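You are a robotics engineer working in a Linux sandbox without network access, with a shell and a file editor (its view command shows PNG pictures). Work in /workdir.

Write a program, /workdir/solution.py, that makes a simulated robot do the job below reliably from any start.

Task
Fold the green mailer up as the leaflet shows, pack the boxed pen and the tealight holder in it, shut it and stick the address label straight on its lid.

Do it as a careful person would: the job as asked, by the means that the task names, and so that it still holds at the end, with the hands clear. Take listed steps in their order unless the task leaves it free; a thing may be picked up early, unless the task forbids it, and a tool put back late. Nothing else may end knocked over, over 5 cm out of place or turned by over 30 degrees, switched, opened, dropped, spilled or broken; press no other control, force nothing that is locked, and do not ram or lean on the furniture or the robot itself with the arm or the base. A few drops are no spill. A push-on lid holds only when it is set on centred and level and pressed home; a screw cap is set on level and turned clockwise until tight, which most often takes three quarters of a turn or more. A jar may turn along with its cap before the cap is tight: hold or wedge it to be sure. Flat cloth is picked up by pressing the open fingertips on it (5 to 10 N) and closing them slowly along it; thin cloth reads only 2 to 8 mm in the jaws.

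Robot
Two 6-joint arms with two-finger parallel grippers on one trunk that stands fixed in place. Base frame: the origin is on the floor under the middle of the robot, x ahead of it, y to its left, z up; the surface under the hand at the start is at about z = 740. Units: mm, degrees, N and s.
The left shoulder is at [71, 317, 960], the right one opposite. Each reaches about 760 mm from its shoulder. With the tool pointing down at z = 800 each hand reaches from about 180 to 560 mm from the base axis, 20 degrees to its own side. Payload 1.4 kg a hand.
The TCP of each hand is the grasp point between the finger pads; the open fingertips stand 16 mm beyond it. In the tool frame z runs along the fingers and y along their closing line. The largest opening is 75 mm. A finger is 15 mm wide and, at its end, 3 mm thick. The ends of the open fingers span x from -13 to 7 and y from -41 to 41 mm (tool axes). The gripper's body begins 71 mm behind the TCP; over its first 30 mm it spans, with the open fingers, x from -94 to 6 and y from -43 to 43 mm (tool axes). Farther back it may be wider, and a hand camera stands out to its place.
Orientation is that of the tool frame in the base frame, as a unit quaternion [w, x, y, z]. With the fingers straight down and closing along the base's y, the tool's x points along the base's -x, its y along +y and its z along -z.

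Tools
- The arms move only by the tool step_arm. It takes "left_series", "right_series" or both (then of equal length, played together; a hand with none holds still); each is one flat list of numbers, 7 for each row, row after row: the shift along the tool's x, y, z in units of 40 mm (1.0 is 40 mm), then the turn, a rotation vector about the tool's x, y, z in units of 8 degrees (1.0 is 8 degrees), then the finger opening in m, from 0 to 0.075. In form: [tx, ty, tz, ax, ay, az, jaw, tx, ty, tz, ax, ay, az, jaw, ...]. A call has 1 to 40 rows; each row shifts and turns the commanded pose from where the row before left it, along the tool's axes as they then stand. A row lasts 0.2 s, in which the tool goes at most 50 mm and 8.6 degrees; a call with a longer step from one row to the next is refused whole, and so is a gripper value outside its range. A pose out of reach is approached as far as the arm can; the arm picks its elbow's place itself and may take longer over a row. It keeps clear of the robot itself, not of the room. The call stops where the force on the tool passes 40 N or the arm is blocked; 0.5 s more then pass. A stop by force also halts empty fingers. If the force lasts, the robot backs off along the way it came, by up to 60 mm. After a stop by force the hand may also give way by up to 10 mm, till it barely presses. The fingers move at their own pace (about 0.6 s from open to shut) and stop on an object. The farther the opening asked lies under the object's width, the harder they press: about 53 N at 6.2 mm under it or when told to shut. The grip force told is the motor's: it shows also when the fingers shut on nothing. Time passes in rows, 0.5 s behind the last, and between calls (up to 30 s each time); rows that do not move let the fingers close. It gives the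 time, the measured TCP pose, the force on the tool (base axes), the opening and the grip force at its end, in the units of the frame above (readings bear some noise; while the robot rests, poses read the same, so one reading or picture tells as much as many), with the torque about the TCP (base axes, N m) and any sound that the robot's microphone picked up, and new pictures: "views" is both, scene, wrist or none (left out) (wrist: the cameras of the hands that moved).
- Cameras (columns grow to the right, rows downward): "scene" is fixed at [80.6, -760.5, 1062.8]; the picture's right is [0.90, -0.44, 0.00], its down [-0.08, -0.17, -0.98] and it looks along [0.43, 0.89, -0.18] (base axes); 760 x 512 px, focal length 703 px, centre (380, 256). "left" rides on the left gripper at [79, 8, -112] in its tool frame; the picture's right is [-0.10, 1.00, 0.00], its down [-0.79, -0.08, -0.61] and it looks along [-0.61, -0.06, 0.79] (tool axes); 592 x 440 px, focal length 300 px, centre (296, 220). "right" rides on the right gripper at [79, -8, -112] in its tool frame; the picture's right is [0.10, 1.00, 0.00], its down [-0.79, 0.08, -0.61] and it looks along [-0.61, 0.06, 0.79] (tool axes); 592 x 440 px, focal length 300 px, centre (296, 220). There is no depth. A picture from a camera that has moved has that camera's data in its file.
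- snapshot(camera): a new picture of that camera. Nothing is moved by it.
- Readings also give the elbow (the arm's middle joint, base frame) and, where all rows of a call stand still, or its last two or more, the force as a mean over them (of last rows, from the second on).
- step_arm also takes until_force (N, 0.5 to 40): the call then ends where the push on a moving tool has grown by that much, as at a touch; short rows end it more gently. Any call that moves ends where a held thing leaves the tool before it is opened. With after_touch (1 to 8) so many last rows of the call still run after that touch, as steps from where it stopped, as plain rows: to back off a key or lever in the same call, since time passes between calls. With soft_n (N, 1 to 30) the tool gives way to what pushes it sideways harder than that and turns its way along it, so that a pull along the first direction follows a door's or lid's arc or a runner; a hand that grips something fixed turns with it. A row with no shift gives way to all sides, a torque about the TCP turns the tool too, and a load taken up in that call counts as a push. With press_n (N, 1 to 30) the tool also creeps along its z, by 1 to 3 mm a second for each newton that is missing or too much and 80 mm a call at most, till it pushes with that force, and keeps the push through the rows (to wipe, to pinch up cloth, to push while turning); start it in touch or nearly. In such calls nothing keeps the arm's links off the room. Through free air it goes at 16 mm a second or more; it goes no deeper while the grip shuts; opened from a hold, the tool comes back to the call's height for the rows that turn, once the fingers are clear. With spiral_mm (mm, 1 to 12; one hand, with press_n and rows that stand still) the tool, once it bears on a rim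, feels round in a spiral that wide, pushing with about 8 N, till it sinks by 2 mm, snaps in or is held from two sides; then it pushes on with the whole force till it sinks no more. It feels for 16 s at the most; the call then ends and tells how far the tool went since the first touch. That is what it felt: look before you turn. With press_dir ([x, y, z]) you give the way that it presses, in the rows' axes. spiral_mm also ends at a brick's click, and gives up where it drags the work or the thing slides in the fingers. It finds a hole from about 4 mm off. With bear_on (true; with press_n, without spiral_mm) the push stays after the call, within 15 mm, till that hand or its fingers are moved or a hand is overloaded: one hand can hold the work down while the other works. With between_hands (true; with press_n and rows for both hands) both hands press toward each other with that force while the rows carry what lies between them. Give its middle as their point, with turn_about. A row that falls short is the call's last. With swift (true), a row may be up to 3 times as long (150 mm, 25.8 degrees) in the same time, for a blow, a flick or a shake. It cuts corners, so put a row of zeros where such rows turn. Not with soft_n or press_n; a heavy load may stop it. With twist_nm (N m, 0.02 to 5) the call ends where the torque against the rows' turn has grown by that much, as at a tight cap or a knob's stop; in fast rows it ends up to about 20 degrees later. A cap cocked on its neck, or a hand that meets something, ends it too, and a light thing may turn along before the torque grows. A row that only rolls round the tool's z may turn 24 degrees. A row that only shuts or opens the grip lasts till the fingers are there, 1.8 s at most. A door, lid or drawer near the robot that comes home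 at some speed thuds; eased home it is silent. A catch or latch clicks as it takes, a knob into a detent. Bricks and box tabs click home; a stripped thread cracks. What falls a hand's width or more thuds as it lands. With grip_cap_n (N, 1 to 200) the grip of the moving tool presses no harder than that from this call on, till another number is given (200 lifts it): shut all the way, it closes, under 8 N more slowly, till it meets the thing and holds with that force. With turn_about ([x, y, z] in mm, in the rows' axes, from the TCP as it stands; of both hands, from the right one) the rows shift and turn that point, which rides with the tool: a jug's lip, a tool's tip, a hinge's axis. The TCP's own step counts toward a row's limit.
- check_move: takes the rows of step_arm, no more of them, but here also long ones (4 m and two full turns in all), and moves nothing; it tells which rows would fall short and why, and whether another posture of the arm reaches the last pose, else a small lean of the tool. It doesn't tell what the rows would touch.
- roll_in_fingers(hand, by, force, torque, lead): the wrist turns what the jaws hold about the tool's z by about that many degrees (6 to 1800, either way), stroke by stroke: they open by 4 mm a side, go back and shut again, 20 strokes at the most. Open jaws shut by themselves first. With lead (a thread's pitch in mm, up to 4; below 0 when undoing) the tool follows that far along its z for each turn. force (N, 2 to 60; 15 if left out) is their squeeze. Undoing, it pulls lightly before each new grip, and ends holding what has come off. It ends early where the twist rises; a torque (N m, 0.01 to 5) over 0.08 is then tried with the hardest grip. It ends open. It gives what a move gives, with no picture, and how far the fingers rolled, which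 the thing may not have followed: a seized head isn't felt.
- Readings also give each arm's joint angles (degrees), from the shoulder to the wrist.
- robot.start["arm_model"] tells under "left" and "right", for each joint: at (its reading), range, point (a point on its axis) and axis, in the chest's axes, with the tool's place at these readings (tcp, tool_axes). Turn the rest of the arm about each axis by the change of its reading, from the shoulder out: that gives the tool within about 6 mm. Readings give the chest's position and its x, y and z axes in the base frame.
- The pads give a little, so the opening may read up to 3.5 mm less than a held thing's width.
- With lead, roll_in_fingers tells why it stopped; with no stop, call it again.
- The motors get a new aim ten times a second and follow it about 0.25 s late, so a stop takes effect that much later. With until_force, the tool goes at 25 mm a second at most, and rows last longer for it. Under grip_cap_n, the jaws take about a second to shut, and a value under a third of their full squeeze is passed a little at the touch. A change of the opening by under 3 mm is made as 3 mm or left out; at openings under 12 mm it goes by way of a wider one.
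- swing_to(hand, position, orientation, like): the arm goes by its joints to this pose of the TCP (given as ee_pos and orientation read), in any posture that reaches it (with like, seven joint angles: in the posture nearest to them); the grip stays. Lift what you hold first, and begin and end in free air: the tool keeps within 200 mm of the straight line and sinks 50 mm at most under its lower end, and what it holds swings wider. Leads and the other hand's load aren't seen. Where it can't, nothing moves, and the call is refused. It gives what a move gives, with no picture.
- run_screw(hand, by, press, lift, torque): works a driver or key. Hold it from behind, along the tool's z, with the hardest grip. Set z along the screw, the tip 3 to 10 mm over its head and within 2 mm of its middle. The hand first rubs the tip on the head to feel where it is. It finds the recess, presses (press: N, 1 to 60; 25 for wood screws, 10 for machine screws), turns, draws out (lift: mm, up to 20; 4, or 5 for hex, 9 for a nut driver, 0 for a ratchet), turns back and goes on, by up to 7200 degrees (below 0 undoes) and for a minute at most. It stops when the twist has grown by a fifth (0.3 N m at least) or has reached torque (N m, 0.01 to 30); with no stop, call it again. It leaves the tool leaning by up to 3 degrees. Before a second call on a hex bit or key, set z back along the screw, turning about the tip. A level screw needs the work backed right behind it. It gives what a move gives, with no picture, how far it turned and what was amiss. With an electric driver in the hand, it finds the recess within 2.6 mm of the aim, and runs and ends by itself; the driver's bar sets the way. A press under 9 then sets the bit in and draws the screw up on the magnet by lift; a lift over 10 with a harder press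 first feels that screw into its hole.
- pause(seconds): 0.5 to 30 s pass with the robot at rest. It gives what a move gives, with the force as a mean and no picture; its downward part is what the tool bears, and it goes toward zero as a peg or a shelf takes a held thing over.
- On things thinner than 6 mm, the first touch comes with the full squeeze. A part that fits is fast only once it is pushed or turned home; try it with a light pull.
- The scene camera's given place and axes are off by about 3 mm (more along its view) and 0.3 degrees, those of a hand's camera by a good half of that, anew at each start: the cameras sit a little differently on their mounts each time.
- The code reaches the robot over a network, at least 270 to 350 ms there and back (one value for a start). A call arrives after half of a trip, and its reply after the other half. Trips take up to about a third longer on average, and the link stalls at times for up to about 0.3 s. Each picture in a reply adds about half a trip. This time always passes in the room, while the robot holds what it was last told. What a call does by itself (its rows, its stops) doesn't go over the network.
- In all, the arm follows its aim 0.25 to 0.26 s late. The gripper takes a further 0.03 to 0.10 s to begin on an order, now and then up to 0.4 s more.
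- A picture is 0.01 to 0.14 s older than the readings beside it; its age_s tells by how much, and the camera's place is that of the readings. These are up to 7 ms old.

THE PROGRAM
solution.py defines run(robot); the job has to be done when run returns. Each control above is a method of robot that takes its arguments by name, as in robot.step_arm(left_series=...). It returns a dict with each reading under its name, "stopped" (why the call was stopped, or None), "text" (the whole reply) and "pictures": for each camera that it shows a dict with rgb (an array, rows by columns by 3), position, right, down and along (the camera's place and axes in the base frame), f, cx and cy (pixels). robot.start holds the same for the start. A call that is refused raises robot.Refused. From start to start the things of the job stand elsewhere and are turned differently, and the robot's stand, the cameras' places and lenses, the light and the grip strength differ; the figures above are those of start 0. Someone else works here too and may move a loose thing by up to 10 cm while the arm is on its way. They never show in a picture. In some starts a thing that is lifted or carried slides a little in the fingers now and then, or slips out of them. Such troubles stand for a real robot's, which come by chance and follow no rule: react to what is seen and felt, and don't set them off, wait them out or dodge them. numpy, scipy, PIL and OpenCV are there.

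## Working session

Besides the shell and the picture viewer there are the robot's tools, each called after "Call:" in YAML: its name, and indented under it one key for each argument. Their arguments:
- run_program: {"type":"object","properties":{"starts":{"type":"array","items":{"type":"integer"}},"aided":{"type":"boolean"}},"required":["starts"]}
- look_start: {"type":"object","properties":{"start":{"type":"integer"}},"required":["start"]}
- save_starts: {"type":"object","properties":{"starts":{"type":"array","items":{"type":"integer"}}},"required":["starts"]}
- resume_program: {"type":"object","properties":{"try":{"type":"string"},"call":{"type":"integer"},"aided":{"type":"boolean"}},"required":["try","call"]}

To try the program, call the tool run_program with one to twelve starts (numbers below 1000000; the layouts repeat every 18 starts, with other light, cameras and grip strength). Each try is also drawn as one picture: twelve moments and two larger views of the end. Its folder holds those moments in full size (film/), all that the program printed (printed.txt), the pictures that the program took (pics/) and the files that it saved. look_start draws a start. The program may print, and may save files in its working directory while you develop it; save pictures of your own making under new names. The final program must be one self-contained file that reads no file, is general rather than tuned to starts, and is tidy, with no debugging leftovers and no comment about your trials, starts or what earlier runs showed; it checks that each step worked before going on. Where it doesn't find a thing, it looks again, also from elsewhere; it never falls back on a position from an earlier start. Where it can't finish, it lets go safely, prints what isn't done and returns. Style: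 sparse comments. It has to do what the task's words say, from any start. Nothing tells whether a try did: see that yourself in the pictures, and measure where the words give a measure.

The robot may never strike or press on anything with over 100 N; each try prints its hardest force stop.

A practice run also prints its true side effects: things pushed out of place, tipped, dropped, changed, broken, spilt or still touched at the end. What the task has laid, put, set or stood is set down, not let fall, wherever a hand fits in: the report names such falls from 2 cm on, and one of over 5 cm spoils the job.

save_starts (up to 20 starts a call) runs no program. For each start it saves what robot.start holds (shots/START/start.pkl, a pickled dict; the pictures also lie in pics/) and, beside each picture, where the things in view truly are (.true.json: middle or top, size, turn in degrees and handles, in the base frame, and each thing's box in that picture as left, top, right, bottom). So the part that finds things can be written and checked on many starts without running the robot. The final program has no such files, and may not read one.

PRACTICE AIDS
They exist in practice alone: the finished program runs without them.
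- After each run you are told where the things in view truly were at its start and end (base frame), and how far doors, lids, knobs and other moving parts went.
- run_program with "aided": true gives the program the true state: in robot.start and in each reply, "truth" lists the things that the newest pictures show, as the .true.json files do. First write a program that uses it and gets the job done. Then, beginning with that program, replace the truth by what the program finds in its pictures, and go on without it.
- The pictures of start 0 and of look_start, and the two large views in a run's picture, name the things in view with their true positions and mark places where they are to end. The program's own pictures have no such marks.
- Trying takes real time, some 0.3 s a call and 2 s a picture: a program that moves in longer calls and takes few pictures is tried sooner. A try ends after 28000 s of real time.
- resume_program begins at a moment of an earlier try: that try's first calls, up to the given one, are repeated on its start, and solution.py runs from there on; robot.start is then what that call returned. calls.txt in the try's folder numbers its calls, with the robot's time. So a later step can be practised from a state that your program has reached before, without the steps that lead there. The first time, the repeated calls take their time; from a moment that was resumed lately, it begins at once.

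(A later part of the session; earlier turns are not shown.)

Call:
run_program:
  starts: [8,26,44,10,1,13,15,11,6,14,4,7]
  aided: true

```text
start 8: the program ran to its end; ended at 151 s after 46 calls; force stops 0; side effects: none; picture: runs/095_start8/film.png
truly, at the start (base frame, mm): green mailer middle [336.0, 7.0, 741.0], turned -57.0 degrees; boxed pen middle [238.0, 454.0, 758.0], turned 40.0 degrees; green mailer inside top [340.0, 9.0, 743.0], turned -57.0 degrees; tealight holder middle [310.0, 395.0, 759.0], turned 38.0 degrees; address label middle [224.0, -367.0, 815.0], turned -96.0 degrees; green mailer front wall middle [259.0, -45.0, 741.0], turned to 0.0 degrees (shut 90.0, open 0.0); green mailer left front ear middle [193.0, 57.0, 741.0], turned to -0.0 degrees (shut 90.0, open 0.0); order board middle [269.0, 414.0, 744.0], turned 38.0 degrees; green mailer left outer wall middle [263.0, 118.0, 741.0], turned to -0.0 degrees (shut 90.0, open 0.0); green mailer left lid wing middle [430.0, 203.0, 741.0], turned to 0.0 degrees (shut 90.0, open 0.0); green mailer right front ear middle [326.0, -145.0, 741.0], turned to -0.0 degrees (shut 90.0, open 0.0); green mailer back wall middle [415.0, 58.0, 741.0], turned to -0.0 degrees (shut 90.0, open 0.0); green mailer left back ear middle [347.0, 159.0, 741.0], turned to 0.0 degrees (shut 90.0, open 0.0); green mailer right outer wall middle [410.0, -104.0, 741.0], turned to -0.0 degrees (shut 90.0, open 0.0); green mailer left wall top middle [243.0, 149.0, 741.0], turned to 0.0 degrees (shut 90.0, open 0.0); green mailer left inner wall middle [222.0, 181.0, 741.0], turned to 0.0 degrees (shut 90.0, open 0.0)
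truly, at the end (base frame, mm): green mailer middle [336.0, 7.0, 741.0], turned -57.0 degrees; boxed pen middle [238.0, 454.0, 758.0], turned 40.0 degrees; green mailer inside top [340.0, 9.0, 743.0], turned -57.0 degrees; tealight holder middle [310.0, 395.0, 759.0], turned 38.0 degrees; address label middle [223.0, -358.0, 815.0], turned -106.0 degrees; label feeder middle [264.0, -371.0, 777.0], turned -96.0 degrees; order board middle [269.0, 414.0, 744.0], turned 38.0 degrees; green mailer left inner wall middle [222.0, 181.0, 741.0], turned to 0.0 degrees (shut 90.0, open 0.0); green mailer left back ear middle [347.0, 159.0, 741.0], turned to 0.0 degrees (shut 90.0, open 0.0); green mailer left lid wing middle [430.0, 203.0, 741.0], turned to 0.0 degrees (shut 90.0, open 0.0); green mailer right front ear middle [326.0, -145.0, 741.0], turned to -0.0 degrees (shut 90.0, open 0.0); green mailer left wall top middle [243.0, 149.0, 741.0], turned to 0.0 degrees (shut 90.0, open 0.0); green mailer left outer wall middle [263.0, 118.0, 741.0], turned to -0.0 degrees (shut 90.0, open 0.0); green mailer right inner wall middle [451.0, -167.0, 741.0], turned to 0.0 degrees (shut 90.0, open 0.0); green mailer right wall top middle [430.0, -136.0, 741.0], turned to 0.0 degrees (shut 90.0, open 0.0); green mailer right outer wall middle [410.0, -104.0, 741.0], turned to -0.0 degrees (shut 90.0, open 0.0)
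truly, parts that move: green mailer front wall turns from 90 (shut) to 0 (open) degrees: 0 at the start, 0 to 0 on the way, 0 at the end; green mailer left front ear turns from 90 (shut) to 0 (open) degrees: -0 at the start, -0 to -0 on the way, -0 at the end; green mailer left outer wall turns from 90 (shut) to 0 (open) degrees: -0 at the start, -0 to -0 on the way, -0 at the end; green mailer left lid wing turns from 90 (shut) to 0 (open) degrees: 0 at the start, 0 to 0 on the way, 0 at the end; green mailer right front ear turns from 90 (shut) to 0 (open) degrees: -0 at the start, -0 to -0 on the way, -0 at the end; green mailer back wall turns from 90 (shut) to 0 (open) degrees: -0 at the start, -0 to -0 on the way, -0 at the end; green mailer left back ear turns from 90 (shut) to 0 (open) degrees: 0 at the start, 0 to 0 on the way, 0 at the end; green mailer right outer wall turns from 90 (shut) to 0 (open) degrees: -0 at the start, -0 to -0 on the way, -0 at the end
calls 24 46

start 26: the program ran to its end; ended at 174 s after 59 calls; force stops 0; side effects: none; picture: runs/095_start26/film.png
truly, at the start (base frame, mm): green mailer middle [336.0, 7.0, 741.0], turned -57.0 degrees; boxed pen middle [238.0, 454.0, 758.0], turned 40.0 degrees; green mailer inside top [340.0, 9.0, 743.0], turned -57.0 degrees; tealight holder middle [310.0, 395.0, 759.0], turned 38.0 degrees; address label middle [224.0, -367.0, 815.0], turned -96.0 degrees; green mailer front wall middle [259.0, -45.0, 741.0], turned to 0.0 degrees (shut 90.0, open 0.0); green mailer left front ear middle [193.0, 57.0, 741.0], turned to -0.0 degrees (shut 90.0, open 0.0); green mailer left outer wall middle [263.0, 118.0, 741.0], turned to -0.0 degrees (shut 90.0, open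 0.0); green mailer right front ear middle [326.0, -145.0, 741.0], turned to -0.0 degrees (shut 90.0, open 0.0); green mailer left wall top middle [243.0, 149.0, 741.0], turned to 0.0 degrees (shut 90.0, open 0.0); green mailer back wall middle [415.0, 58.0, 741.0], turned to -0.0 degrees (shut 90.0, open 0.0); green mailer right outer wall middle [410.0, -104.0, 741.0], turned to -0.0 degrees (shut 90.0, open 0.0); green mailer left back ear middle [347.0, 159.0, 741.0], turned to 0.0 degrees (shut 90.0, open 0.0); green mailer left inner wall middle [222.0, 181.0, 741.0], turned to 0.0 degrees (shut 90.0, open 0.0); green mailer right wall top middle [430.0, -136.0, 741.0], turned to 0.0 degrees (shut 90.0, open 0.0); green mailer right back ear middle [480.0, -44.0, 741.0], turned to 0.0 degrees (shut 90.0, open 0.0)
truly, at the end (base frame, mm): green mailer middle [336.0, 7.0, 741.0], turned -57.0 degrees; boxed pen middle [238.0, 454.0, 758.0], turned 40.0 degrees; green mailer inside top [340.0, 9.0, 743.0], turned -57.0 degrees; tealight holder middle [310.0, 395.0, 759.0], turned 38.0 degrees; address label middle [225.0, -369.0, 815.0], turned -115.0 degrees; label feeder middle [263.0, -371.0, 777.0], turned -96.0 degrees; order board middle [269.0, 414.0, 744.0], turned 38.0 degrees; green mailer left inner wall middle [222.0, 181.0, 741.0], turned to 0.0 degrees (shut 90.0, open 0.0); green mailer left back ear middle [347.0, 159.0, 741.0], turned to 0.0 degrees (shut 90.0, open 0.0); green mailer left lid wing middle [430.0, 203.0, 741.0], turned to 0.0 degrees (shut 90.0, open 0.0); green mailer right front ear middle [326.0, -145.0, 741.0], turned to -0.0 degrees (shut 90.0, open 0.0); green mailer left wall top middle [243.0, 149.0, 741.0], turned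 to 0.0 degrees (shut 90.0, open 0.0); green mailer left outer wall middle [263.0, 118.0, 741.0], turned to -0.0 degrees (shut 90.0, open 0.0); green mailer right inner wall middle [451.0, -167.0, 741.0], turned to 0.0 degrees (shut 90.0, open 0.0); green mailer right wall top middle [430.0, -136.0, 741.0], turned to 0.0 degrees (shut 90.0, open 0.0); green mailer right outer wall middle [410.0, -104.0, 741.0], turned to -0.0 degrees (shut 90.0, open 0.0)
truly, parts that move: green mailer front wall turns from 90 (shut) to 0 (open) degrees: 0 at the start, 0 to 0 on the way, 0 at the end; green mailer left front ear turns from 90 (shut) to 0 (open) degrees: -0 at the start, -0 to -0 on the way, -0 at the end; green mailer left outer wall turns from 90 (shut) to 0 (open) degrees: -0 at the start, -0 to -0 on the way, -0 at the end; green mailer right front ear turns from 90 (shut) to 0 (open) degrees: -0 at the start, -0 to -0 on the way, -0 at the end; green mailer left wall top turns from 90 (shut) to 0 (open) degrees: 0 at the start, 0 to 0 on the way, 0 at the end; green mailer back wall turns from 90 (shut) to 0 (open) degrees: -0 at the start, -0 to -0 on the way, -0 at the end; green mailer right outer wall turns from 90 (shut) to 0 (open) degrees: -0 at the start, -0 to -0 on the way, -0 at the end; green mailer left back ear turns from 90 (shut) to 0 (open) degrees: 0 at the start, 0 to 0 on the way, 0 at the end
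calls 24 59

start 44: the program ran to its end; ended at 155 s after 51 calls; force stops 0; side effects: ml label is still touched; ml label does not stay where it was left; picture: runs/095_start44/film.png
truly, at the start (base frame, mm): green mailer middle [336.0, 7.0, 741.0], turned -57.0 degrees; boxed pen middle [238.0, 454.0, 758.0], turned 40.0 degrees; green mailer inside top [340.0, 9.0, 743.0], turned -57.0 degrees; tealight holder middle [310.0, 395.0, 759.0], turned 38.0 degrees; address label middle [224.0, -367.0, 815.0], turned -96.0 degrees; green mailer front wall middle [259.0, -45.0, 741.0], turned to 0.0 degrees (shut 90.0, open 0.0); green mailer left front ear middle [193.0, 57.0, 741.0], turned to -0.0 degrees (shut 90.0, open 0.0); green mailer left outer wall middle [263.0, 118.0, 741.0], turned to -0.0 degrees (shut 90.0, open 0.0); green mailer right front ear middle [326.0, -145.0, 741.0], turned to -0.0 degrees (shut 90.0, open 0.0); green mailer left wall top middle [243.0, 149.0, 741.0], turned to 0.0 degrees (shut 90.0, open 0.0); green mailer back wall middle [415.0, 58.0, 741.0], turned to -0.0 degrees (shut 90.0, open 0.0); green mailer left back ear middle [347.0, 159.0, 741.0], turned to 0.0 degrees (shut 90.0, open 0.0); green mailer left lid wing middle [430.0, 203.0, 741.0], turned to 0.0 degrees (shut 90.0, open 0.0); green mailer right outer wall middle [410.0, -104.0, 741.0], turned to -0.0 degrees (shut 90.0, open 0.0); green mailer left inner wall middle [222.0, 181.0, 741.0], turned to 0.0 degrees (shut 90.0, open 0.0); order board middle [269.0, 414.0, 744.0], turned 38.0 degrees
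truly, at the end (base frame, mm): green mailer middle [336.0, 7.0, 741.0], turned -57.0 degrees; boxed pen middle [238.0, 454.0, 758.0], turned 40.0 degrees; green mailer inside top [340.0, 9.0, 743.0], turned -57.0 degrees; tealight holder middle [310.0, 395.0, 759.0], turned 38.0 degrees; address label middle [296.0, -321.0, 906.0], turned 10.0 degrees; label feeder middle [264.0, -371.0, 777.0], turned -96.0 degrees; order board middle [269.0, 414.0, 744.0], turned 38.0 degrees; green mailer left inner wall middle [222.0, 181.0, 741.0], turned to 0.0 degrees (shut 90.0, open 0.0); green mailer left back ear middle [347.0, 159.0, 741.0], turned to 0.0 degrees (shut 90.0, open 0.0); green mailer left lid wing middle [430.0, 203.0, 741.0], turned to 0.0 degrees (shut 90.0, open 0.0); green mailer right front ear middle [326.0, -145.0, 741.0], turned to -0.0 degrees (shut 90.0, open 0.0); green mailer left wall top middle [243.0, 149.0, 741.0], turned to 0.0 degrees (shut 90.0, open 0.0); green mailer left outer wall middle [263.0, 118.0, 741.0], turned to -0.0 degrees (shut 90.0, open 0.0); green mailer right inner wall middle [451.0, -167.0, 741.0], turned to 0.0 degrees (shut 90.0, open 0.0); green mailer right wall top middle [430.0, -136.0, 741.0], turned to 0.0 degrees (shut 90.0, open 0.0); green mailer right outer wall middle [410.0, -104.0, 741.0], turned to -0.0 degrees (shut 90.0, open 0.0)
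truly, parts that move: green mailer front wall turns from 90 (shut) to 0 (open) degrees: 0 at the start, 0 to 0 on the way, 0 at the end; green mailer left front ear turns from 90 (shut) to 0 (open) degrees: -0 at the start, -0 to -0 on the way, -0 at the end; green mailer left outer wall turns from 90 (shut) to 0 (open) degrees: -0 at the start, -0 to -0 on the way, -0 at the end; green mailer right front ear turns from 90 (shut) to 0 (open) degrees: -0 at the start, -0 to -0 on the way, -0 at the end; green mailer left wall top turns from 90 (shut) to 0 (open) degrees: 0 at the start, 0 to 0 on the way, 0 at the end; green mailer back wall turns from 90 (shut) to 0 (open) degrees: -0 at the start, -0 to -0 on the way, -0 at the end; green mailer left back ear turns from 90 (shut) to 0 (open) degrees: 0 at the start, 0 to 0 on the way, 0 at the end; green mailer left lid wing turns from 90 (shut) to 0 (open) degrees: 0 at the start, 0 to 0 on the way, 0 at the end
calls 24 51

start 10: the program ran to its end; ended at 163 s after 54 calls; force stops 0; side effects: ml label is still touched; ml label does not stay where it was left; picture: runs/095_start10/film.png
truly, at the start (base frame, mm): green mailer middle [293.0, -54.0, 741.0], turned -74.0 degrees; boxed pen middle [465.0, 404.0, 758.0], turned -6.0 degrees; green mailer inside top [296.0, -53.0, 743.0], turned -74.0 degrees; tealight holder middle [472.0, 312.0, 759.0], turned -8.0 degrees; address label middle [244.0, -358.0, 815.0], turned -105.0 degrees; green mailer right outer wall middle [329.0, -182.0, 741.0], turned to -0.0 degrees (shut 90.0, open 0.0); green mailer right wall top middle [340.0, -218.0, 741.0], turned to 0.0 degrees (shut 90.0, open 0.0); green mailer right front ear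 middle [237.0, -196.0, 741.0], turned to -0.0 degrees (shut 90.0, open 0.0); green mailer right back ear middle [415.0, -145.0, 741.0], turned to 0.0 degrees (shut 90.0, open 0.0); green mailer left back ear middle [348.0, 88.0, 741.0], turned to 0.0 degrees (shut 90.0, open 0.0); green mailer left inner wall middle [235.0, 146.0, 741.0], turned to 0.0 degrees (shut 90.0, open 0.0); green mailer right inner wall middle [350.0, -254.0, 741.0], turned to 0.0 degrees (shut 90.0, open 0.0); green mailer front wall middle [203.0, -80.0, 741.0], turned to 0.0 degrees (shut 90.0, open 0.0); green mailer back wall middle [383.0, -28.0, 741.0], turned to -0.0 degrees (shut 90.0, open 0.0); green mailer left wall top middle [245.0, 110.0, 741.0], turned to 0.0 degrees (shut 90.0, open 0.0); green mailer left lid wing middle [440.0, 105.0, 741.0], turned to 0.0 degrees (shut 90.0, open 0.0)
truly, at the end (base frame, mm): green mailer middle [293.0, -54.0, 741.0], turned -74.0 degrees; boxed pen middle [465.0, 404.0, 758.0], turned -6.0 degrees; green mailer inside top [296.0, -53.0, 743.0], turned -74.0 degrees; tealight holder middle [472.0, 312.0, 759.0], turned -8.0 degrees; address label middle [309.0, -316.0, 912.0], turned -7.0 degrees; label feeder middle [283.0, -368.0, 777.0], turned -106.0 degrees; green mailer right inner wall middle [350.0, -254.0, 741.0], turned to 0.0 degrees (shut 90.0, open 0.0); green mailer right wall top middle [340.0, -218.0, 741.0], turned to 0.0 degrees (shut 90.0, open 0.0); order board middle [458.0, 354.0, 744.0], turned -8.0 degrees; green mailer right outer wall middle [329.0, -182.0, 741.0], turned to -0.0 degrees (shut 90.0, open 0.0); green mailer right front ear middle [237.0, -196.0, 741.0], turned to -0.0 degrees (shut 90.0, open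 0.0); green mailer left inner wall middle [235.0, 146.0, 741.0], turned to 0.0 degrees (shut 90.0, open 0.0); green mailer right back ear middle [415.0, -145.0, 741.0], turned to 0.0 degrees (shut 90.0, open 0.0); green mailer left wall top middle [245.0, 110.0, 741.0], turned to 0.0 degrees (shut 90.0, open 0.0); green mailer left back ear middle [348.0, 88.0, 741.0], turned to 0.0 degrees (shut 90.0, open 0.0); green mailer left outer wall middle [256.0, 74.0, 741.0], turned to -0.0 degrees (shut 90.0, open 0.0)
truly, parts that move: green mailer right outer wall turns from 90 (shut) to 0 (open) degrees: -0 at the start, -0 to -0 on the way, -0 at the end; green mailer right wall top turns from 90 (shut) to 0 (open) degrees: 0 at the start, 0 to 0 on the way, 0 at the end; green mailer right front ear turns from 90 (shut) to 0 (open) degrees: -0 at the start, -0 to -0 on the way, -0 at the end; green mailer right back ear turns from 90 (shut) to 0 (open) degrees: 0 at the start, 0 to 0 on the way, 0 at the end; green mailer left back ear turns from 90 (shut) to 0 (open) degrees: 0 at the start, 0 to 0 on the way, 0 at the end; green mailer left inner wall turns from 90 (shut) to 0 (open) degrees: 0 at the start, 0 to 0 on the way, 0 at the end; green mailer right inner wall turns from 90 (shut) to 0 (open) degrees: 0 at the start, 0 to 0 on the way, 0 at the end; green mailer front wall turns from 90 (shut) to 0 (open) degrees: 0 at the start, 0 to 0 on the way, 0 at the end
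calls 25 54

start 1: the program ran to its end; ended at 156 s after 50 calls; force stops 0; side effects: ml label is still touched; ml label does not stay where it was left; picture: runs/095_start1/film.png
truly, at the start (base frame, mm): green mailer middle [294.0, -56.0, 741.0], turned -93.0 degrees; boxed pen middle [269.0, 392.0, 758.0], turned 54.0 degrees; green mailer inside top [298.0, -57.0, 743.0], turned -93.0 degrees; tealight holder middle [353.0, 352.0, 759.0], turned 52.0 degrees; address label middle [275.0, -364.0, 815.0], turned -118.0 degrees; green mailer left inner wall middle [303.0, 151.0, 741.0], turned to 0.0 degrees (shut 90.0, open 0.0); green mailer left wall top middle [301.0, 114.0, 741.0], turned to 0.0 degrees (shut 90.0, open 0.0); green mailer left outer wall middle [300.0, 76.0, 741.0], turned to -0.0 degrees (shut 90.0, open 0.0); green mailer front wall middle [201.0, -52.0, 741.0], turned to 0.0 degrees (shut 90.0, open 0.0); green mailer left back ear middle [391.0, 61.0, 741.0], turned to 0.0 degrees (shut 90.0, open 0.0); green mailer right outer wall middle [288.0, -189.0, 741.0], turned to -0.0 degrees (shut 90.0, open 0.0); green mailer right front ear middle [196.0, -173.0, 741.0], turned to -0.0 degrees (shut 90.0, open 0.0); green mailer back wall middle [387.0, -61.0, 741.0], turned to -0.0 degrees (shut 90.0, open 0.0); green mailer right wall top middle [286.0, -227.0, 741.0], turned to 0.0 degrees (shut 90.0, open 0.0); green mailer left front ear middle [207.0, 69.0, 741.0], turned to -0.0 degrees (shut 90.0, open 0.0); green mailer right back ear middle [380.0, -182.0, 741.0], turned to 0.0 degrees (shut 90.0, open 0.0)
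truly, at the end (base frame, mm): green mailer middle [294.0, -56.0, 741.0], turned -93.0 degrees; boxed pen middle [269.0, 392.0, 758.0], turned 54.0 degrees; green mailer inside top [298.0, -57.0, 743.0], turned -93.0 degrees; address label middle [308.0, -315.0, 921.0], turned -88.0 degrees; label feeder middle [310.0, -382.0, 777.0], turned -118.0 degrees; order board middle [309.0, 361.0, 744.0], turned 52.0 degrees; green mailer right inner wall middle [284.0, -264.0, 741.0], turned to 0.0 degrees (shut 90.0, open 0.0); green mailer right wall top middle [286.0, -227.0, 741.0], turned to 0.0 degrees (shut 90.0, open 0.0); green mailer right outer wall middle [288.0, -189.0, 741.0], turned to -0.0 degrees (shut 90.0, open 0.0); green mailer left inner wall middle [303.0, 151.0, 741.0], turned to 0.0 degrees (shut 90.0, open 0.0); green mailer right back ear middle [380.0, -182.0, 741.0], turned to 0.0 degrees (shut 90.0, open 0.0); green mailer right front ear middle [196.0, -173.0, 741.0], turned to -0.0 degrees (shut 90.0, open 0.0); green mailer left wall top middle [301.0, 114.0, 741.0], turned to 0.0 degrees (shut 90.0, open 0.0); green mailer right lid wing middle [474.0, -178.0, 741.0], turned to 0.0 degrees (shut 90.0, open 0.0); green mailer left outer wall middle [300.0, 76.0, 741.0], turned to -0.0 degrees (shut 90.0, open 0.0); green mailer left front ear middle [207.0, 69.0, 741.0], turned to -0.0 degrees (shut 90.0, open 0.0)
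truly, parts that move: green mailer left inner wall turns from 90 (shut) to 0 (open) degrees: 0 at the start, 0 to 0 on the way, 0 at the end; green mailer left wall top turns from 90 (shut) to 0 (open) degrees: 0 at the start, 0 to 0 on the way, 0 at the end; green mailer left outer wall turns from 90 (shut) to 0 (open) degrees: -0 at the start, -0 to -0 on the way, -0 at the end; green mailer front wall turns from 90 (shut) to 0 (open) degrees: 0 at the start, 0 to 0 on the way, 0 at the end; green mailer left back ear turns from 90 (shut) to 0 (open) degrees: 0 at the start, 0 to 0 on the way, 0 at the end; green mailer right outer wall turns from 90 (shut) to 0 (open) degrees: -0 at the start, -0 to -0 on the way, -0 at the end; green mailer right front ear turns from 90 (shut) to 0 (open) degrees: -0 at the start, -0 to -0 on the way, -0 at the end; green mailer back wall turns from 90 (shut) to 0 (open) degrees: -0 at the start, -0 to -0 on the way, -0 at the end
calls 25 50

start 13: the program ran to its end; ended at 204 s after 67 calls; force stops 0; side effects: none; picture: runs/095_start13/film.png
truly, at the start (base frame, mm): green mailer middle [320.0, -145.0, 741.0], turned -64.0 degrees; boxed pen middle [499.0, 196.0, 758.0], turned -114.0 degrees; green mailer inside top [324.0, -144.0, 743.0], turned -64.0 degrees; tealight holder middle [409.0, 217.0, 759.0], turned -116.0 degrees; address label middle [266.0, -524.0, 815.0], turned -70.0 degrees; green mailer right front ear middle [290.0, -295.0, 741.0], turned to -0.0 degrees (shut 90.0, open 0.0); green mailer right outer wall middle [378.0, -265.0, 741.0], turned to -0.0 degrees (shut 90.0, open 0.0); green mailer left back ear middle [350.0, 4.0, 741.0], turned to 0.0 degrees (shut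 90.0, open 0.0); green mailer front wall middle [236.0, -186.0, 741.0], turned to 0.0 degrees (shut 90.0, open 0.0); green mailer right wall top middle [395.0, -299.0, 741.0], turned to 0.0 degrees (shut 90.0, open 0.0); green mailer left inner wall middle [229.0, 42.0, 741.0], turned to 0.0 degrees (shut 90.0, open 0.0); green mailer left wall top middle [245.0, 8.0, 741.0], turned to 0.0 degrees (shut 90.0, open 0.0); green mailer left lid wing middle [438.0, 37.0, 741.0], turned to 0.0 degrees (shut 90.0, open 0.0); green mailer left outer wall middle [262.0, -26.0, 741.0], turned to -0.0 degrees (shut 90.0, open 0.0); green mailer right inner wall middle [411.0, -333.0, 741.0], turned to 0.0 degrees (shut 90.0, open 0.0); green mailer right back ear middle [456.0, -214.0, 741.0], turned to 0.0 degrees (shut 90.0, open 0.0)
truly, at the end (base frame, mm): green mailer middle [320.0, -145.0, 741.0], turned -64.0 degrees; boxed pen middle [499.0, 196.0, 758.0], turned -114.0 degrees; green mailer inside top [324.0, -144.0, 743.0], turned -64.0 degrees; tealight holder middle [409.0, 217.0, 759.0], turned -116.0 degrees; address label middle [284.0, -506.0, 815.0], turned -79.0 degrees; green mailer right front ear middle [290.0, -295.0, 741.0], turned to -0.0 degrees (shut 90.0, open 0.0); green mailer right wall top middle [395.0, -299.0, 741.0], turned to 0.0 degrees (shut 90.0, open 0.0); green mailer right outer wall middle [378.0, -265.0, 741.0], turned to -0.0 degrees (shut 90.0, open 0.0); green mailer right inner wall middle [411.0, -333.0, 741.0], turned to 0.0 degrees (shut 90.0, open 0.0); label feeder middle [304.0, -510.0, 777.0], turned -70.0 degrees; green mailer front wall middle [236.0, -186.0, 741.0], turned to 0.0 degrees (shut 90.0, open 0.0); order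 board middle [454.0, 218.0, 744.0], turned -116.0 degrees; green mailer right back ear middle [456.0, -214.0, 741.0], turned to 0.0 degrees (shut 90.0, open 0.0); green mailer back wall middle [404.0, -104.0, 741.0], turned to -0.0 degrees (shut 90.0, open 0.0); green mailer left front ear middle [184.0, -77.0, 741.0], turned to -0.0 degrees (shut 90.0, open 0.0); green mailer right lid wing middle [536.0, -166.0, 741.0], turned to 0.0 degrees (shut 90.0, open 0.0)
truly, parts that move: green mailer right front ear turns from 90 (shut) to 0 (open) degrees: -0 at the start, -0 to -0 on the way, -0 at the end; green mailer right outer wall turns from 90 (shut) to 0 (open) degrees: -0 at the start, -0 to -0 on the way, -0 at the end; green mailer left back ear turns from 90 (shut) to 0 (open) degrees: 0 at the start, 0 to 0 on the way, 0 at the end; green mailer front wall turns from 90 (shut) to 0 (open) degrees: 0 at the start, 0 to 0 on the way, 0 at the end; green mailer right wall top turns from 90 (shut) to 0 (open) degrees: 0 at the start, 0 to 0 on the way, 0 at the end; green mailer left inner wall turns from 90 (shut) to 0 (open) degrees: 0 at the start, 0 to 0 on the way, 0 at the end; green mailer left wall top turns from 90 (shut) to 0 (open) degrees: 0 at the start, 0 to 0 on the way, 0 at the end; green mailer left lid wing turns from 90 (shut) to 0 (open) degrees: 0 at the start, 0 to 0 on the way, 0 at the end
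calls 26 67

start 15: the program ran to its end; ended at 167 s after 50 calls; force stops 0; side effects: none; picture: runs/095_start15/film.png
truly, at the start (base frame, mm): green mailer middle [402.0, 53.0, 741.0], turned -123.0 degrees; boxed pen middle [515.0, 401.0, 758.0], turned -84.0 degrees; green mailer inside top [405.0, 51.0, 743.0], turned -123.0 degrees; tealight holder middle [427.0, 374.0, 759.0], turned -86.0 degrees; address label middle [321.0, -381.0, 815.0], turned -123.0 degrees; green mailer right wall top middle [308.0, -90.0, 741.0], turned to 0.0 degrees (shut 90.0, open 0.0); green mailer right outer wall middle [329.0, -58.0, 741.0], turned to -0.0 degrees (shut 90.0, open 0.0); green mailer right front ear middle [259.0, 2.0, 741.0], turned to -0.0 degrees (shut 90.0, open 0.0); green mailer right inner wall middle [288.0, -121.0, 741.0], turned to 0.0 degrees (shut 90.0, open 0.0); green mailer right back ear middle [413.0, -99.0, 741.0], turned to 0.0 degrees (shut 90.0, open 0.0); green mailer front wall middle [324.0, 104.0, 741.0], turned to 0.0 degrees (shut 90.0, open 0.0); green mailer left front ear middle [391.0, 205.0, 741.0], turned to -0.0 degrees (shut 90.0, open 0.0); green mailer back wall middle [480.0, 2.0, 741.0], turned to -0.0 degrees (shut 90.0, open 0.0); green mailer right lid wing middle [496.0, -143.0, 741.0], turned to 0.0 degrees (shut 90.0, open 0.0); green mailer left outer wall middle [475.0, 164.0, 741.0], turned to -0.0 degrees (shut 90.0, open 0.0); green mailer left wall top middle [496.0, 196.0, 741.0], turned to 0.0 degrees (shut 90.0, open 0.0)
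truly, at the end (base frame, mm): green mailer middle [402.0, 53.0, 741.0], turned -123.0 degrees; boxed pen middle [515.0, 401.0, 758.0], turned -84.0 degrees; green mailer inside top [405.0, 51.0, 743.0], turned -123.0 degrees; address label middle [325.0, -384.0, 815.0], turned -133.0 degrees; label feeder middle [355.0, -403.0, 777.0], turned -123.0 degrees; green mailer left front ear middle [391.0, 205.0, 741.0], turned to -0.0 degrees (shut 90.0, open 0.0); order board middle [465.0, 397.0, 744.0], turned -86.0 degrees; green mailer right inner wall middle [288.0, -121.0, 741.0], turned to 0.0 degrees (shut 90.0, open 0.0); green mailer front wall middle [324.0, 104.0, 741.0], turned to 0.0 degrees (shut 90.0, open 0.0); green mailer left wall top middle [496.0, 196.0, 741.0], turned to 0.0 degrees (shut 90.0, open 0.0); green mailer left inner wall middle [516.0, 227.0, 741.0], turned to 0.0 degrees (shut 90.0, open 0.0); green mailer left outer wall middle [475.0, 164.0, 741.0], turned to -0.0 degrees (shut 90.0, open 0.0); green mailer right wall top middle [308.0, -90.0, 741.0], turned to 0.0 degrees (shut 90.0, open 0.0); green mailer right back ear middle [413.0, -99.0, 741.0], turned to 0.0 degrees (shut 90.0, open 0.0); green mailer right lid wing middle [496.0, -143.0, 741.0], turned to 0.0 degrees (shut 90.0, open 0.0); green mailer right outer wall middle [329.0, -58.0, 741.0], turned to -0.0 degrees (shut 90.0, open 0.0)
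truly, parts that move: green mailer right wall top turns from 90 (shut) to 0 (open) degrees: 0 at the start, 0 to 0 on the way, 0 at the end; green mailer right outer wall turns from 90 (shut) to 0 (open) degrees: -0 at the start, -0 to -0 on the way, -0 at the end; green mailer right front ear turns from 90 (shut) to 0 (open) degrees: -0 at the start, -0 to -0 on the way, -0 at the end; green mailer right inner wall turns from 90 (shut) to 0 (open) degrees: 0 at the start, 0 to 0 on the way, 0 at the end; green mailer right back ear turns from 90 (shut) to 0 (open) degrees: 0 at the start, 0 to 0 on the way, 0 at the end; green mailer front wall turns from 90 (shut) to 0 (open) degrees: 0 at the start, 0 to 0 on the way, 0 at the end; green mailer left front ear turns from 90 (shut) to 0 (open) degrees: -0 at the start, -0 to -0 on the way, -0 at the end; green mailer back wall turns from 90 (shut) to 0 (open) degrees: -0 at the start, -0 to -0 on the way, -0 at the end
calls 27 50

start 11: the program ran to its end; ended at 160 s after 44 calls; force stops 0; side effects: ml label is still touched; ml label does not stay where it was left; picture: runs/095_start11/film.png
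truly, at the start (base frame, mm): green mailer middle [393.0, -164.0, 741.0], turned -57.0 degrees; boxed pen middle [536.0, 209.0, 758.0], turned -145.0 degrees; green mailer inside top [396.0, -162.0, 743.0], turned -57.0 degrees; tealight holder middle [470.0, 273.0, 759.0], turned -147.0 degrees; address label middle [280.0, -463.0, 815.0], turned -92.0 degrees; green mailer left inner wall middle [280.0, 11.0, 741.0], turned to 0.0 degrees (shut 90.0, open 0.0); green mailer left wall top middle [300.0, -21.0, 741.0], turned to 0.0 degrees (shut 90.0, open 0.0); green mailer left back ear middle [405.0, -13.0, 741.0], turned to 0.0 degrees (shut 90.0, open 0.0); green mailer left outer wall middle [321.0, -53.0, 741.0], turned to -0.0 degrees (shut 90.0, open 0.0); green mailer left front ear middle [250.0, -112.0, 741.0], turned to -0.0 degrees (shut 90.0, open 0.0); green mailer front wall middle [314.0, -215.0, 741.0], turned to 0.0 degrees (shut 90.0, open 0.0); green mailer left lid wing middle [488.0, 31.0, 741.0], turned to 0.0 degrees (shut 90.0, open 0.0); order board middle [508.0, 251.0, 744.0], turned -147.0 degrees; green mailer right front ear middle [381.0, -316.0, 741.0], turned to -0.0 degrees (shut 90.0, open 0.0); green mailer back wall middle [472.0, -114.0, 741.0], turned to -0.0 degrees (shut 90.0, open 0.0); green mailer right outer wall middle [465.0, -276.0, 741.0], turned to -0.0 degrees (shut 90.0, open 0.0)
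truly, at the end (base frame, mm): green mailer middle [393.0, -164.0, 741.0], turned -57.0 degrees; boxed pen middle [536.0, 209.0, 758.0], turned -145.0 degrees; green mailer inside top [396.0, -162.0, 743.0], turned -57.0 degrees; tealight holder middle [470.0, 273.0, 759.0], turned -147.0 degrees; address label middle [248.0, -432.0, 814.0], turned -23.0 degrees; label feeder middle [320.0, -465.0, 777.0], turned -92.0 degrees; green mailer right front ear middle [381.0, -316.0, 741.0], turned to -0.0 degrees (shut 90.0, open 0.0); green mailer front wall middle [314.0, -215.0, 741.0], turned to 0.0 degrees (shut 90.0, open 0.0); order board middle [508.0, 251.0, 744.0], turned -147.0 degrees; green mailer right wall top middle [485.0, -308.0, 741.0], turned to 0.0 degrees (shut 90.0, open 0.0); green mailer right inner wall middle [505.0, -340.0, 741.0], turned to 0.0 degrees (shut 90.0, open 0.0); green mailer right outer wall middle [465.0, -276.0, 741.0], turned to -0.0 degrees (shut 90.0, open 0.0); green mailer left front ear middle [250.0, -112.0, 741.0], turned to -0.0 degrees (shut 90.0, open 0.0); green mailer left inner wall middle [280.0, 11.0, 741.0], turned to 0.0 degrees (shut 90.0, open 0.0); green mailer right back ear middle [536.0, -217.0, 741.0], turned to 0.0 degrees (shut 90.0, open 0.0); green mailer left wall top middle [300.0, -21.0, 741.0], turned to 0.0 degrees (shut 90.0, open 0.0)
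truly, parts that move: green mailer left inner wall turns from 90 (shut) to 0 (open) degrees: 0 at the start, 0 to 0 on the way, 0 at the end; green mailer left wall top turns from 90 (shut) to 0 (open) degrees: 0 at the start, 0 to 0 on the way, 0 at the end; green mailer left back ear turns from 90 (shut) to 0 (open) degrees: 0 at the start, 0 to 0 on the way, 0 at the end; green mailer left outer wall turns from 90 (shut) to 0 (open) degrees: -0 at the start, -0 to -0 on the way, -0 at the end; green mailer left front ear turns from 90 (shut) to 0 (open) degrees: -0 at the start, -0 to -0 on the way, -0 at the end; green mailer front wall turns from 90 (shut) to 0 (open) degrees: 0 at the start, 0 to 0 on the way, 0 at the end; green mailer left lid wing turns from 90 (shut) to 0 (open) degrees: 0 at the start, 0 to 0 on the way, 0 at the end; green mailer right front ear turns from 90 (shut) to 0 (open) degrees: -0 at the start, -0 to -0 on the way, -0 at the end
ERROR in lab @44 FellShort('a move fell short') lab_test:2454 return_label:2203 move:1014 play:991
calls 27

start 6: the program ran to its end; ended at 172 s after 52 calls; force stops 0; side effects: none; picture: runs/095_start6/film.png
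truly, at the start (base frame, mm): green mailer middle [393.0, -124.0, 741.0], turned -71.0 degrees; boxed pen middle [396.0, 350.0, 758.0], turned 18.0 degrees; green mailer inside top [397.0, -123.0, 743.0], turned -71.0 degrees; tealight holder middle [439.0, 269.0, 759.0], turned 16.0 degrees; address label middle [424.0, -467.0, 815.0], turned -68.0 degrees; green mailer left inner wall middle [327.0, 73.0, 741.0], turned to 0.0 degrees (shut 90.0, open 0.0); green mailer left wall top middle [339.0, 38.0, 741.0], turned to 0.0 degrees (shut 90.0, open 0.0); green mailer left outer wall middle [351.0, 2.0, 741.0], turned to -0.0 degrees (shut 90.0, open 0.0); green mailer front wall middle [305.0, -154.0, 741.0], turned to 0.0 degrees (shut 90.0, open 0.0); green mailer left back ear middle [442.0, 20.0, 741.0], turned to 0.0 degrees (shut 90.0, open 0.0); green mailer left front ear middle [267.0, -38.0, 741.0], turned to -0.0 degrees (shut 90.0, open 0.0); green mailer right front ear middle [345.0, -268.0, 741.0], turned to -0.0 degrees (shut 90.0, open 0.0); order board middle [409.0, 302.0, 744.0], turned 16.0 degrees; green mailer right outer wall middle [436.0, -250.0, 741.0], turned to -0.0 degrees (shut 90.0, open 0.0); green mailer left lid wing middle [533.0, 42.0, 741.0], turned to 0.0 degrees (shut 90.0, open 0.0); green mailer back wall middle [482.0, -94.0, 741.0], turned to -0.0 degrees (shut 90.0, open 0.0)
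truly, at the end (base frame, mm): green mailer middle [393.0, -124.0, 741.0], turned -71.0 degrees; boxed pen middle [396.0, 350.0, 758.0], turned 18.0 degrees; green mailer inside top [397.0, -123.0, 743.0], turned -71.0 degrees; tealight holder middle [439.0, 269.0, 759.0], turned 16.0 degrees; address label middle [426.0, -452.0, 815.0], turned -65.0 degrees; green mailer right front ear middle [345.0, -268.0, 741.0], turned to -0.0 degrees (shut 90.0, open 0.0); order board middle [409.0, 302.0, 744.0], turned 16.0 degrees; label feeder middle [461.0, -452.0, 777.0], turned -68.0 degrees; green mailer right wall top middle [448.0, -286.0, 741.0], turned to 0.0 degrees (shut 90.0, open 0.0); green mailer right inner wall middle [460.0, -321.0, 741.0], turned to 0.0 degrees (shut 90.0, open 0.0); green mailer right outer wall middle [436.0, -250.0, 741.0], turned to -0.0 degrees (shut 90.0, open 0.0); green mailer front wall middle [305.0, -154.0, 741.0], turned to 0.0 degrees (shut 90.0, open 0.0); green mailer left inner wall middle [327.0, 73.0, 741.0], turned to 0.0 degrees (shut 90.0, open 0.0); green mailer right back ear middle [519.0, -209.0, 741.0], turned to 0.0 degrees (shut 90.0, open 0.0); green mailer left wall top middle [339.0, 38.0, 741.0], turned to 0.0 degrees (shut 90.0, open 0.0); green mailer left front ear middle [267.0, -38.0, 741.0], turned to -0.0 degrees (shut 90.0, open 0.0)
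truly, parts that move: green mailer left inner wall turns from 90 (shut) to 0 (open) degrees: 0 at the start, 0 to 0 on the way, 0 at the end; green mailer left wall top turns from 90 (shut) to 0 (open) degrees: 0 at the start, 0 to 0 on the way, 0 at the end; green mailer left outer wall turns from 90 (shut) to 0 (open) degrees: -0 at the start, -0 to -0 on the way, -0 at the end; green mailer front wall turns from 90 (shut) to 0 (open) degrees: 0 at the start, 0 to 0 on the way, 0 at the end; green mailer left back ear turns from 90 (shut) to 0 (open) degrees: 0 at the start, 0 to 0 on the way, 0 at the end; green mailer left front ear turns from 90 (shut) to 0 (open) degrees: -0 at the start, -0 to -0 on the way, -0 at the end; green mailer right front ear turns from 90 (shut) to 0 (open) degrees: -0 at the start, -0 to -0 on the way, -0 at the end; green mailer right outer wall turns from 90 (shut) to 0 (open) degrees: -0 at the start, -0 to -0 on the way, -0 at the end
calls 27 52

start 14: the program ran to its end; ended at 173 s after 51 calls; force stops 0; side effects: none; picture: runs/095_start14/film.png
truly, at the start (base frame, mm): green mailer middle [432.0, -72.0, 741.0], turned -42.0 degrees; boxed pen middle [437.0, 371.0, 758.0], turned -12.0 degrees; green mailer inside top [435.0, -69.0, 743.0], turned -42.0 degrees; tealight holder middle [434.0, 278.0, 759.0], turned -14.0 degrees; address label middle [373.0, -443.0, 815.0], turned -67.0 degrees; green mailer front wall middle [370.0, -142.0, 741.0], turned to 0.0 degrees (shut 90.0, open 0.0); green mailer right front ear middle [461.0, -222.0, 741.0], turned to -0.0 degrees (shut 90.0, open 0.0); green mailer left front ear middle [281.0, -60.0, 741.0], turned to -0.0 degrees (shut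 90.0, open 0.0); green mailer left inner wall middle [277.0, 67.0, 741.0], turned to 0.0 degrees (shut 90.0, open 0.0); green mailer left wall top middle [305.0, 42.0, 741.0], turned to -0.0 degrees (shut 90.0, open 0.0); green mailer left back ear middle [404.0, 77.0, 741.0], turned to 0.0 degrees (shut 90.0, open 0.0); green mailer left outer wall middle [333.0, 16.0, 741.0], turned to -0.0 degrees (shut 90.0, open 0.0); green mailer right outer wall middle [532.0, -161.0, 741.0], turned to -0.0 degrees (shut 90.0, open 0.0); green mailer right wall top middle [560.0, -186.0, 741.0], turned to 0.0 degrees (shut 90.0, open 0.0); green mailer left lid wing middle [472.0, 141.0, 741.0], turned to 0.0 degrees (shut 90.0, open 0.0); label feeder middle [410.0, -428.0, 777.0], turned -67.0 degrees
truly, at the end (base frame, mm): green mailer middle [432.0, -72.0, 741.0], turned -42.0 degrees; boxed pen middle [437.0, 371.0, 758.0], turned -12.0 degrees; green mailer inside top [435.0, -69.0, 743.0], turned -42.0 degrees; tealight holder middle [434.0, 278.0, 759.0], turned -14.0 degrees; address label middle [371.0, -437.0, 815.0], turned -60.0 degrees; label feeder middle [410.0, -428.0, 777.0], turned -67.0 degrees; order board middle [425.0, 322.0, 744.0], turned -14.0 degrees; green mailer right front ear middle [461.0, -222.0, 741.0], turned to -0.0 degrees (shut 90.0, open 0.0); green mailer front wall middle [370.0, -142.0, 741.0], turned to 0.0 degrees (shut 90.0, open 0.0); green mailer left lid wing middle [472.0, 141.0, 741.0], turned to 0.0 degrees (shut 90.0, open 0.0); green mailer left inner wall middle [277.0, 67.0, 741.0], turned to 0.0 degrees (shut 90.0, open 0.0); green mailer left back ear middle [404.0, 77.0, 741.0], turned to 0.0 degrees (shut 90.0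, open 0.0); green mailer left front ear middle [281.0, -60.0, 741.0], turned to -0.0 degrees (shut 90.0, open 0.0); green mailer right outer wall middle [532.0, -161.0, 741.0], turned to -0.0 degrees (shut 90.0, open 0.0); green mailer left wall top middle [305.0, 42.0, 741.0], turned to -0.0 degrees (shut 90.0, open 0.0); green mailer right wall top middle [560.0, -186.0, 741.0], turned to 0.0 degrees (shut 90.0, open 0.0)
truly, parts that move: green mailer front wall turns from 90 (shut) to 0 (open) degrees: 0 at the start, 0 to 0 on the way, 0 at the end; green mailer right front ear turns from 90 (shut) to 0 (open) degrees: -0 at the start, -0 to -0 on the way, -0 at the end; green mailer left front ear turns from 90 (shut) to 0 (open) degrees: -0 at the start, -0 to -0 on the way, -0 at the end; green mailer left inner wall turns from 90 (shut) to 0 (open) degrees: 0 at the start, 0 to 0 on the way, 0 at the end; green mailer left wall top turns from 90 (shut) to 0 (open) degrees: -0 at the start, -0 to -0 on the way, -0 at the end; green mailer left back ear turns from 90 (shut) to 0 (open) degrees: 0 at the start, 0 to 0 on the way, 0 at the end; green mailer left outer wall turns from 90 (shut) to 0 (open) degrees: -0 at the start, -0 to -0 on the way, -0 at the end; green mailer right outer wall turns from 90 (shut) to 0 (open) degrees: -0 at the start, -0 to -0 on the way, -0 at the end
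calls 26 51

start 4: the program ran to its end; ended at 154 s after 46 calls; force stops 0; side effects: none; picture: runs/095_start4/film.png
truly, at the start (base frame, mm): green mailer middle [321.0, 66.0, 741.0], turned -67.0 degrees; boxed pen middle [326.0, 496.0, 758.0], turned -36.0 degrees; green mailer inside top [325.0, 67.0, 743.0], turned -67.0 degrees; tealight holder middle [287.0, 413.0, 759.0], turned -38.0 degrees; address label middle [301.0, -356.0, 815.0], turned -84.0 degrees; green mailer front wall middle [235.0, 30.0, 741.0], turned to 0.0 degrees (shut 90.0, open 0.0); green mailer right front ear middle [283.0, -82.0, 741.0], turned to -0.0 degrees (shut 90.0, open 0.0); green mailer left back ear middle [360.0, 213.0, 741.0], turned to 0.0 degrees (shut 90.0, open 0.0); green mailer left lid wing middle [449.0, 241.0, 741.0], turned to 0.0 degrees (shut 90.0, open 0.0); green mailer right outer wall middle [373.0, -57.0, 741.0], turned to -0.0 degrees (shut 90.0, open 0.0); green mailer left inner wall middle [241.0, 258.0, 741.0], turned to 0.0 degrees (shut 90.0, open 0.0); green mailer left wall top middle [255.0, 223.0, 741.0], turned to 0.0 degrees (shut 90.0, open 0.0); green mailer right wall top middle [387.0, -92.0, 741.0], turned to 0.0 degrees (shut 90.0, open 0.0); green mailer left outer wall middle [270.0, 188.0, 741.0], turned to -0.0 degrees (shut 90.0, open 0.0); green mailer left front ear middle [190.0, 142.0, 741.0], turned to -0.0 degrees (shut 90.0, open 0.0); green mailer back wall middle [408.0, 102.0, 741.0], turned to -0.0 degrees (shut 90.0, open 0.0)
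truly, at the end (base frame, mm): green mailer middle [321.0, 66.0, 741.0], turned -67.0 degrees; boxed pen middle [326.0, 496.0, 758.0], turned -36.0 degrees; green mailer inside top [325.0, 67.0, 743.0], turned -67.0 degrees; tealight holder middle [287.0, 413.0, 759.0], turned -38.0 degrees; address label middle [306.0, -355.0, 815.0], turned -95.0 degrees; label feeder middle [340.0, -352.0, 777.0], turned -84.0 degrees; green mailer left inner wall middle [241.0, 258.0, 741.0], turned to 0.0 degrees (shut 90.0, open 0.0); order board middle [296.0, 457.0, 744.0], turned -38.0 degrees; green mailer left wall top middle [255.0, 223.0, 741.0], turned to 0.0 degrees (shut 90.0, open 0.0); green mailer left back ear middle [360.0, 213.0, 741.0], turned to 0.0 degrees (shut 90.0, open 0.0); green mailer left outer wall middle [270.0, 188.0, 741.0], turned to -0.0 degrees (shut 90.0, open 0.0); green mailer left lid wing middle [449.0, 241.0, 741.0], turned to 0.0 degrees (shut 90.0, open 0.0); green mailer left front ear middle [190.0, 142.0, 741.0], turned to -0.0 degrees (shut 90.0, open 0.0); green mailer right inner wall middle [402.0, -126.0, 741.0], turned to 0.0 degrees (shut 90.0, open 0.0); green mailer right front ear middle [283.0, -82.0, 741.0], turned to -0.0 degrees (shut 90.0, open 0.0); green mailer back wall middle [408.0, 102.0, 741.0], turned to -0.0 degrees (shut 90.0, open 0.0)
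truly, parts that move: green mailer front wall turns from 90 (shut) to 0 (open) degrees: 0 at the start, 0 to 0 on the way, 0 at the end; green mailer right front ear turns from 90 (shut) to 0 (open) degrees: -0 at the start, -0 to -0 on the way, -0 at the end; green mailer left back ear turns from 90 (shut) to 0 (open) degrees: 0 at the start, 0 to 0 on the way, 0 at the end; green mailer left lid wing turns from 90 (shut) to 0 (open) degrees: 0 at the start, 0 to 0 on the way, 0 at the end; green mailer right outer wall turns from 90 (shut) to 0 (open) degrees: -0 at the start, -0 to -0 on the way, -0 at the end; green mailer left inner wall turns from 90 (shut) to 0 (open) degrees: 0 at the start, 0 to 0 on the way, 0 at the end; green mailer left wall top turns from 90 (shut) to 0 (open) degrees: 0 at the start, 0 to 0 on the way, 0 at the end; green mailer right wall top turns from 90 (shut) to 0 (open) degrees: 0 at the start, 0 to 0 on the way, 0 at the end
calls 25 46

start 7: the program ran to its end; ended at 167 s after 51 calls; force stops 0; side effects: none; picture: runs/095_start7/film.png
truly, at the start (base frame, mm): green mailer middle [405.0, -99.0, 741.0], turned -61.0 degrees; boxed pen middle [473.0, 287.0, 758.0], turned 134.0 degrees; green mailer inside top [408.0, -97.0, 743.0], turned -61.0 degrees; tealight holder middle [526.0, 363.0, 759.0], turned 132.0 degrees; address label middle [321.0, -441.0, 815.0], turned -96.0 degrees; green mailer left inner wall middle [304.0, 83.0, 741.0], turned to 0.0 degrees (shut 90.0, open 0.0); green mailer front wall middle [323.0, -145.0, 741.0], turned to 0.0 degrees (shut 90.0, open 0.0); green mailer left wall top middle [322.0, 50.0, 741.0], turned to 0.0 degrees (shut 90.0, open 0.0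); green mailer left outer wall middle [340.0, 17.0, 741.0], turned to -0.0 degrees (shut 90.0, open 0.0); green mailer left front ear middle [265.0, -38.0, 741.0], turned to -0.0 degrees (shut 90.0, open 0.0); green mailer left back ear middle [426.0, 52.0, 741.0], turned to 0.0 degrees (shut 90.0, open 0.0); green mailer right front ear middle [383.0, -250.0, 741.0], turned to -0.0 degrees (shut 90.0, open 0.0); green mailer right outer wall middle [470.0, -215.0, 741.0], turned to -0.0 degrees (shut 90.0, open 0.0); green mailer back wall middle [487.0, -54.0, 741.0], turned to -0.0 degrees (shut 90.0, open 0.0); green mailer left lid wing middle [512.0, 90.0, 741.0], turned to 0.0 degrees (shut 90.0, open 0.0); green mailer right wall top middle [488.0, -249.0, 741.0], turned to 0.0 degrees (shut 90.0, open 0.0)
truly, at the end (base frame, mm): green mailer middle [405.0, -99.0, 741.0], turned -61.0 degrees; boxed pen middle [473.0, 287.0, 758.0], turned 134.0 degrees; green mailer inside top [408.0, -97.0, 743.0], turned -61.0 degrees; tealight holder middle [526.0, 363.0, 759.0], turned 132.0 degrees; address label middle [315.0, -425.0, 815.0], turned -84.0 degrees; label feeder middle [361.0, -445.0, 777.0], turned -96.0 degrees; green mailer right front ear middle [383.0, -250.0, 741.0], turned to -0.0 degrees (shut 90.0, open 0.0); green mailer front wall middle [323.0, -145.0, 741.0], turned to 0.0 degrees (shut 90.0, open 0.0); order board middle [510.0, 321.0, 744.0], turned 132.0 degrees; green mailer right wall top middle [488.0, -249.0, 741.0], turned to 0.0 degrees (shut 90.0, open 0.0); green mailer right outer wall middle [470.0, -215.0, 741.0], turned to -0.0 degrees (shut 90.0, open 0.0); green mailer right inner wall middle [506.0, -281.0, 741.0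], turned to 0.0 degrees (shut 90.0, open 0.0); green mailer left inner wall middle [304.0, 83.0, 741.0], turned to 0.0 degrees (shut 90.0, open 0.0); green mailer left wall top middle [322.0, 50.0, 741.0], turned to 0.0 degrees (shut 90.0, open 0.0); green mailer right back ear middle [544.0, -160.0, 741.0], turned to 0.0 degrees (shut 90.0, open 0.0); green mailer left front ear middle [265.0, -38.0, 741.0], turned to -0.0 degrees (shut 90.0, open 0.0)
truly, parts that move: green mailer left inner wall turns from 90 (shut) to 0 (open) degrees: 0 at the start, 0 to 0 on the way, 0 at the end; green mailer front wall turns from 90 (shut) to 0 (open) degrees: 0 at the start, 0 to 0 on the way, 0 at the end; green mailer left wall top turns from 90 (shut) to 0 (open) degrees: 0 at the start, 0 to 0 on the way, 0 at the end; green mailer left outer wall turns from 90 (shut) to 0 (open) degrees: -0 at the start, -0 to -0 on the way, -0 at the end; green mailer left front ear turns from 90 (shut) to 0 (open) degrees: -0 at the start, -0 to -0 on the way, -0 at the end; green mailer left back ear turns from 90 (shut) to 0 (open) degrees: 0 at the start, 0 to 0 on the way, 0 at the end; green mailer right front ear turns from 90 (shut) to 0 (open) degrees: -0 at the start, -0 to -0 on the way, -0 at the end; green mailer right outer wall turns from 90 (shut) to 0 (open) degrees: -0 at the start, -0 to -0 on the way, -0 at the end
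calls 27 51
```

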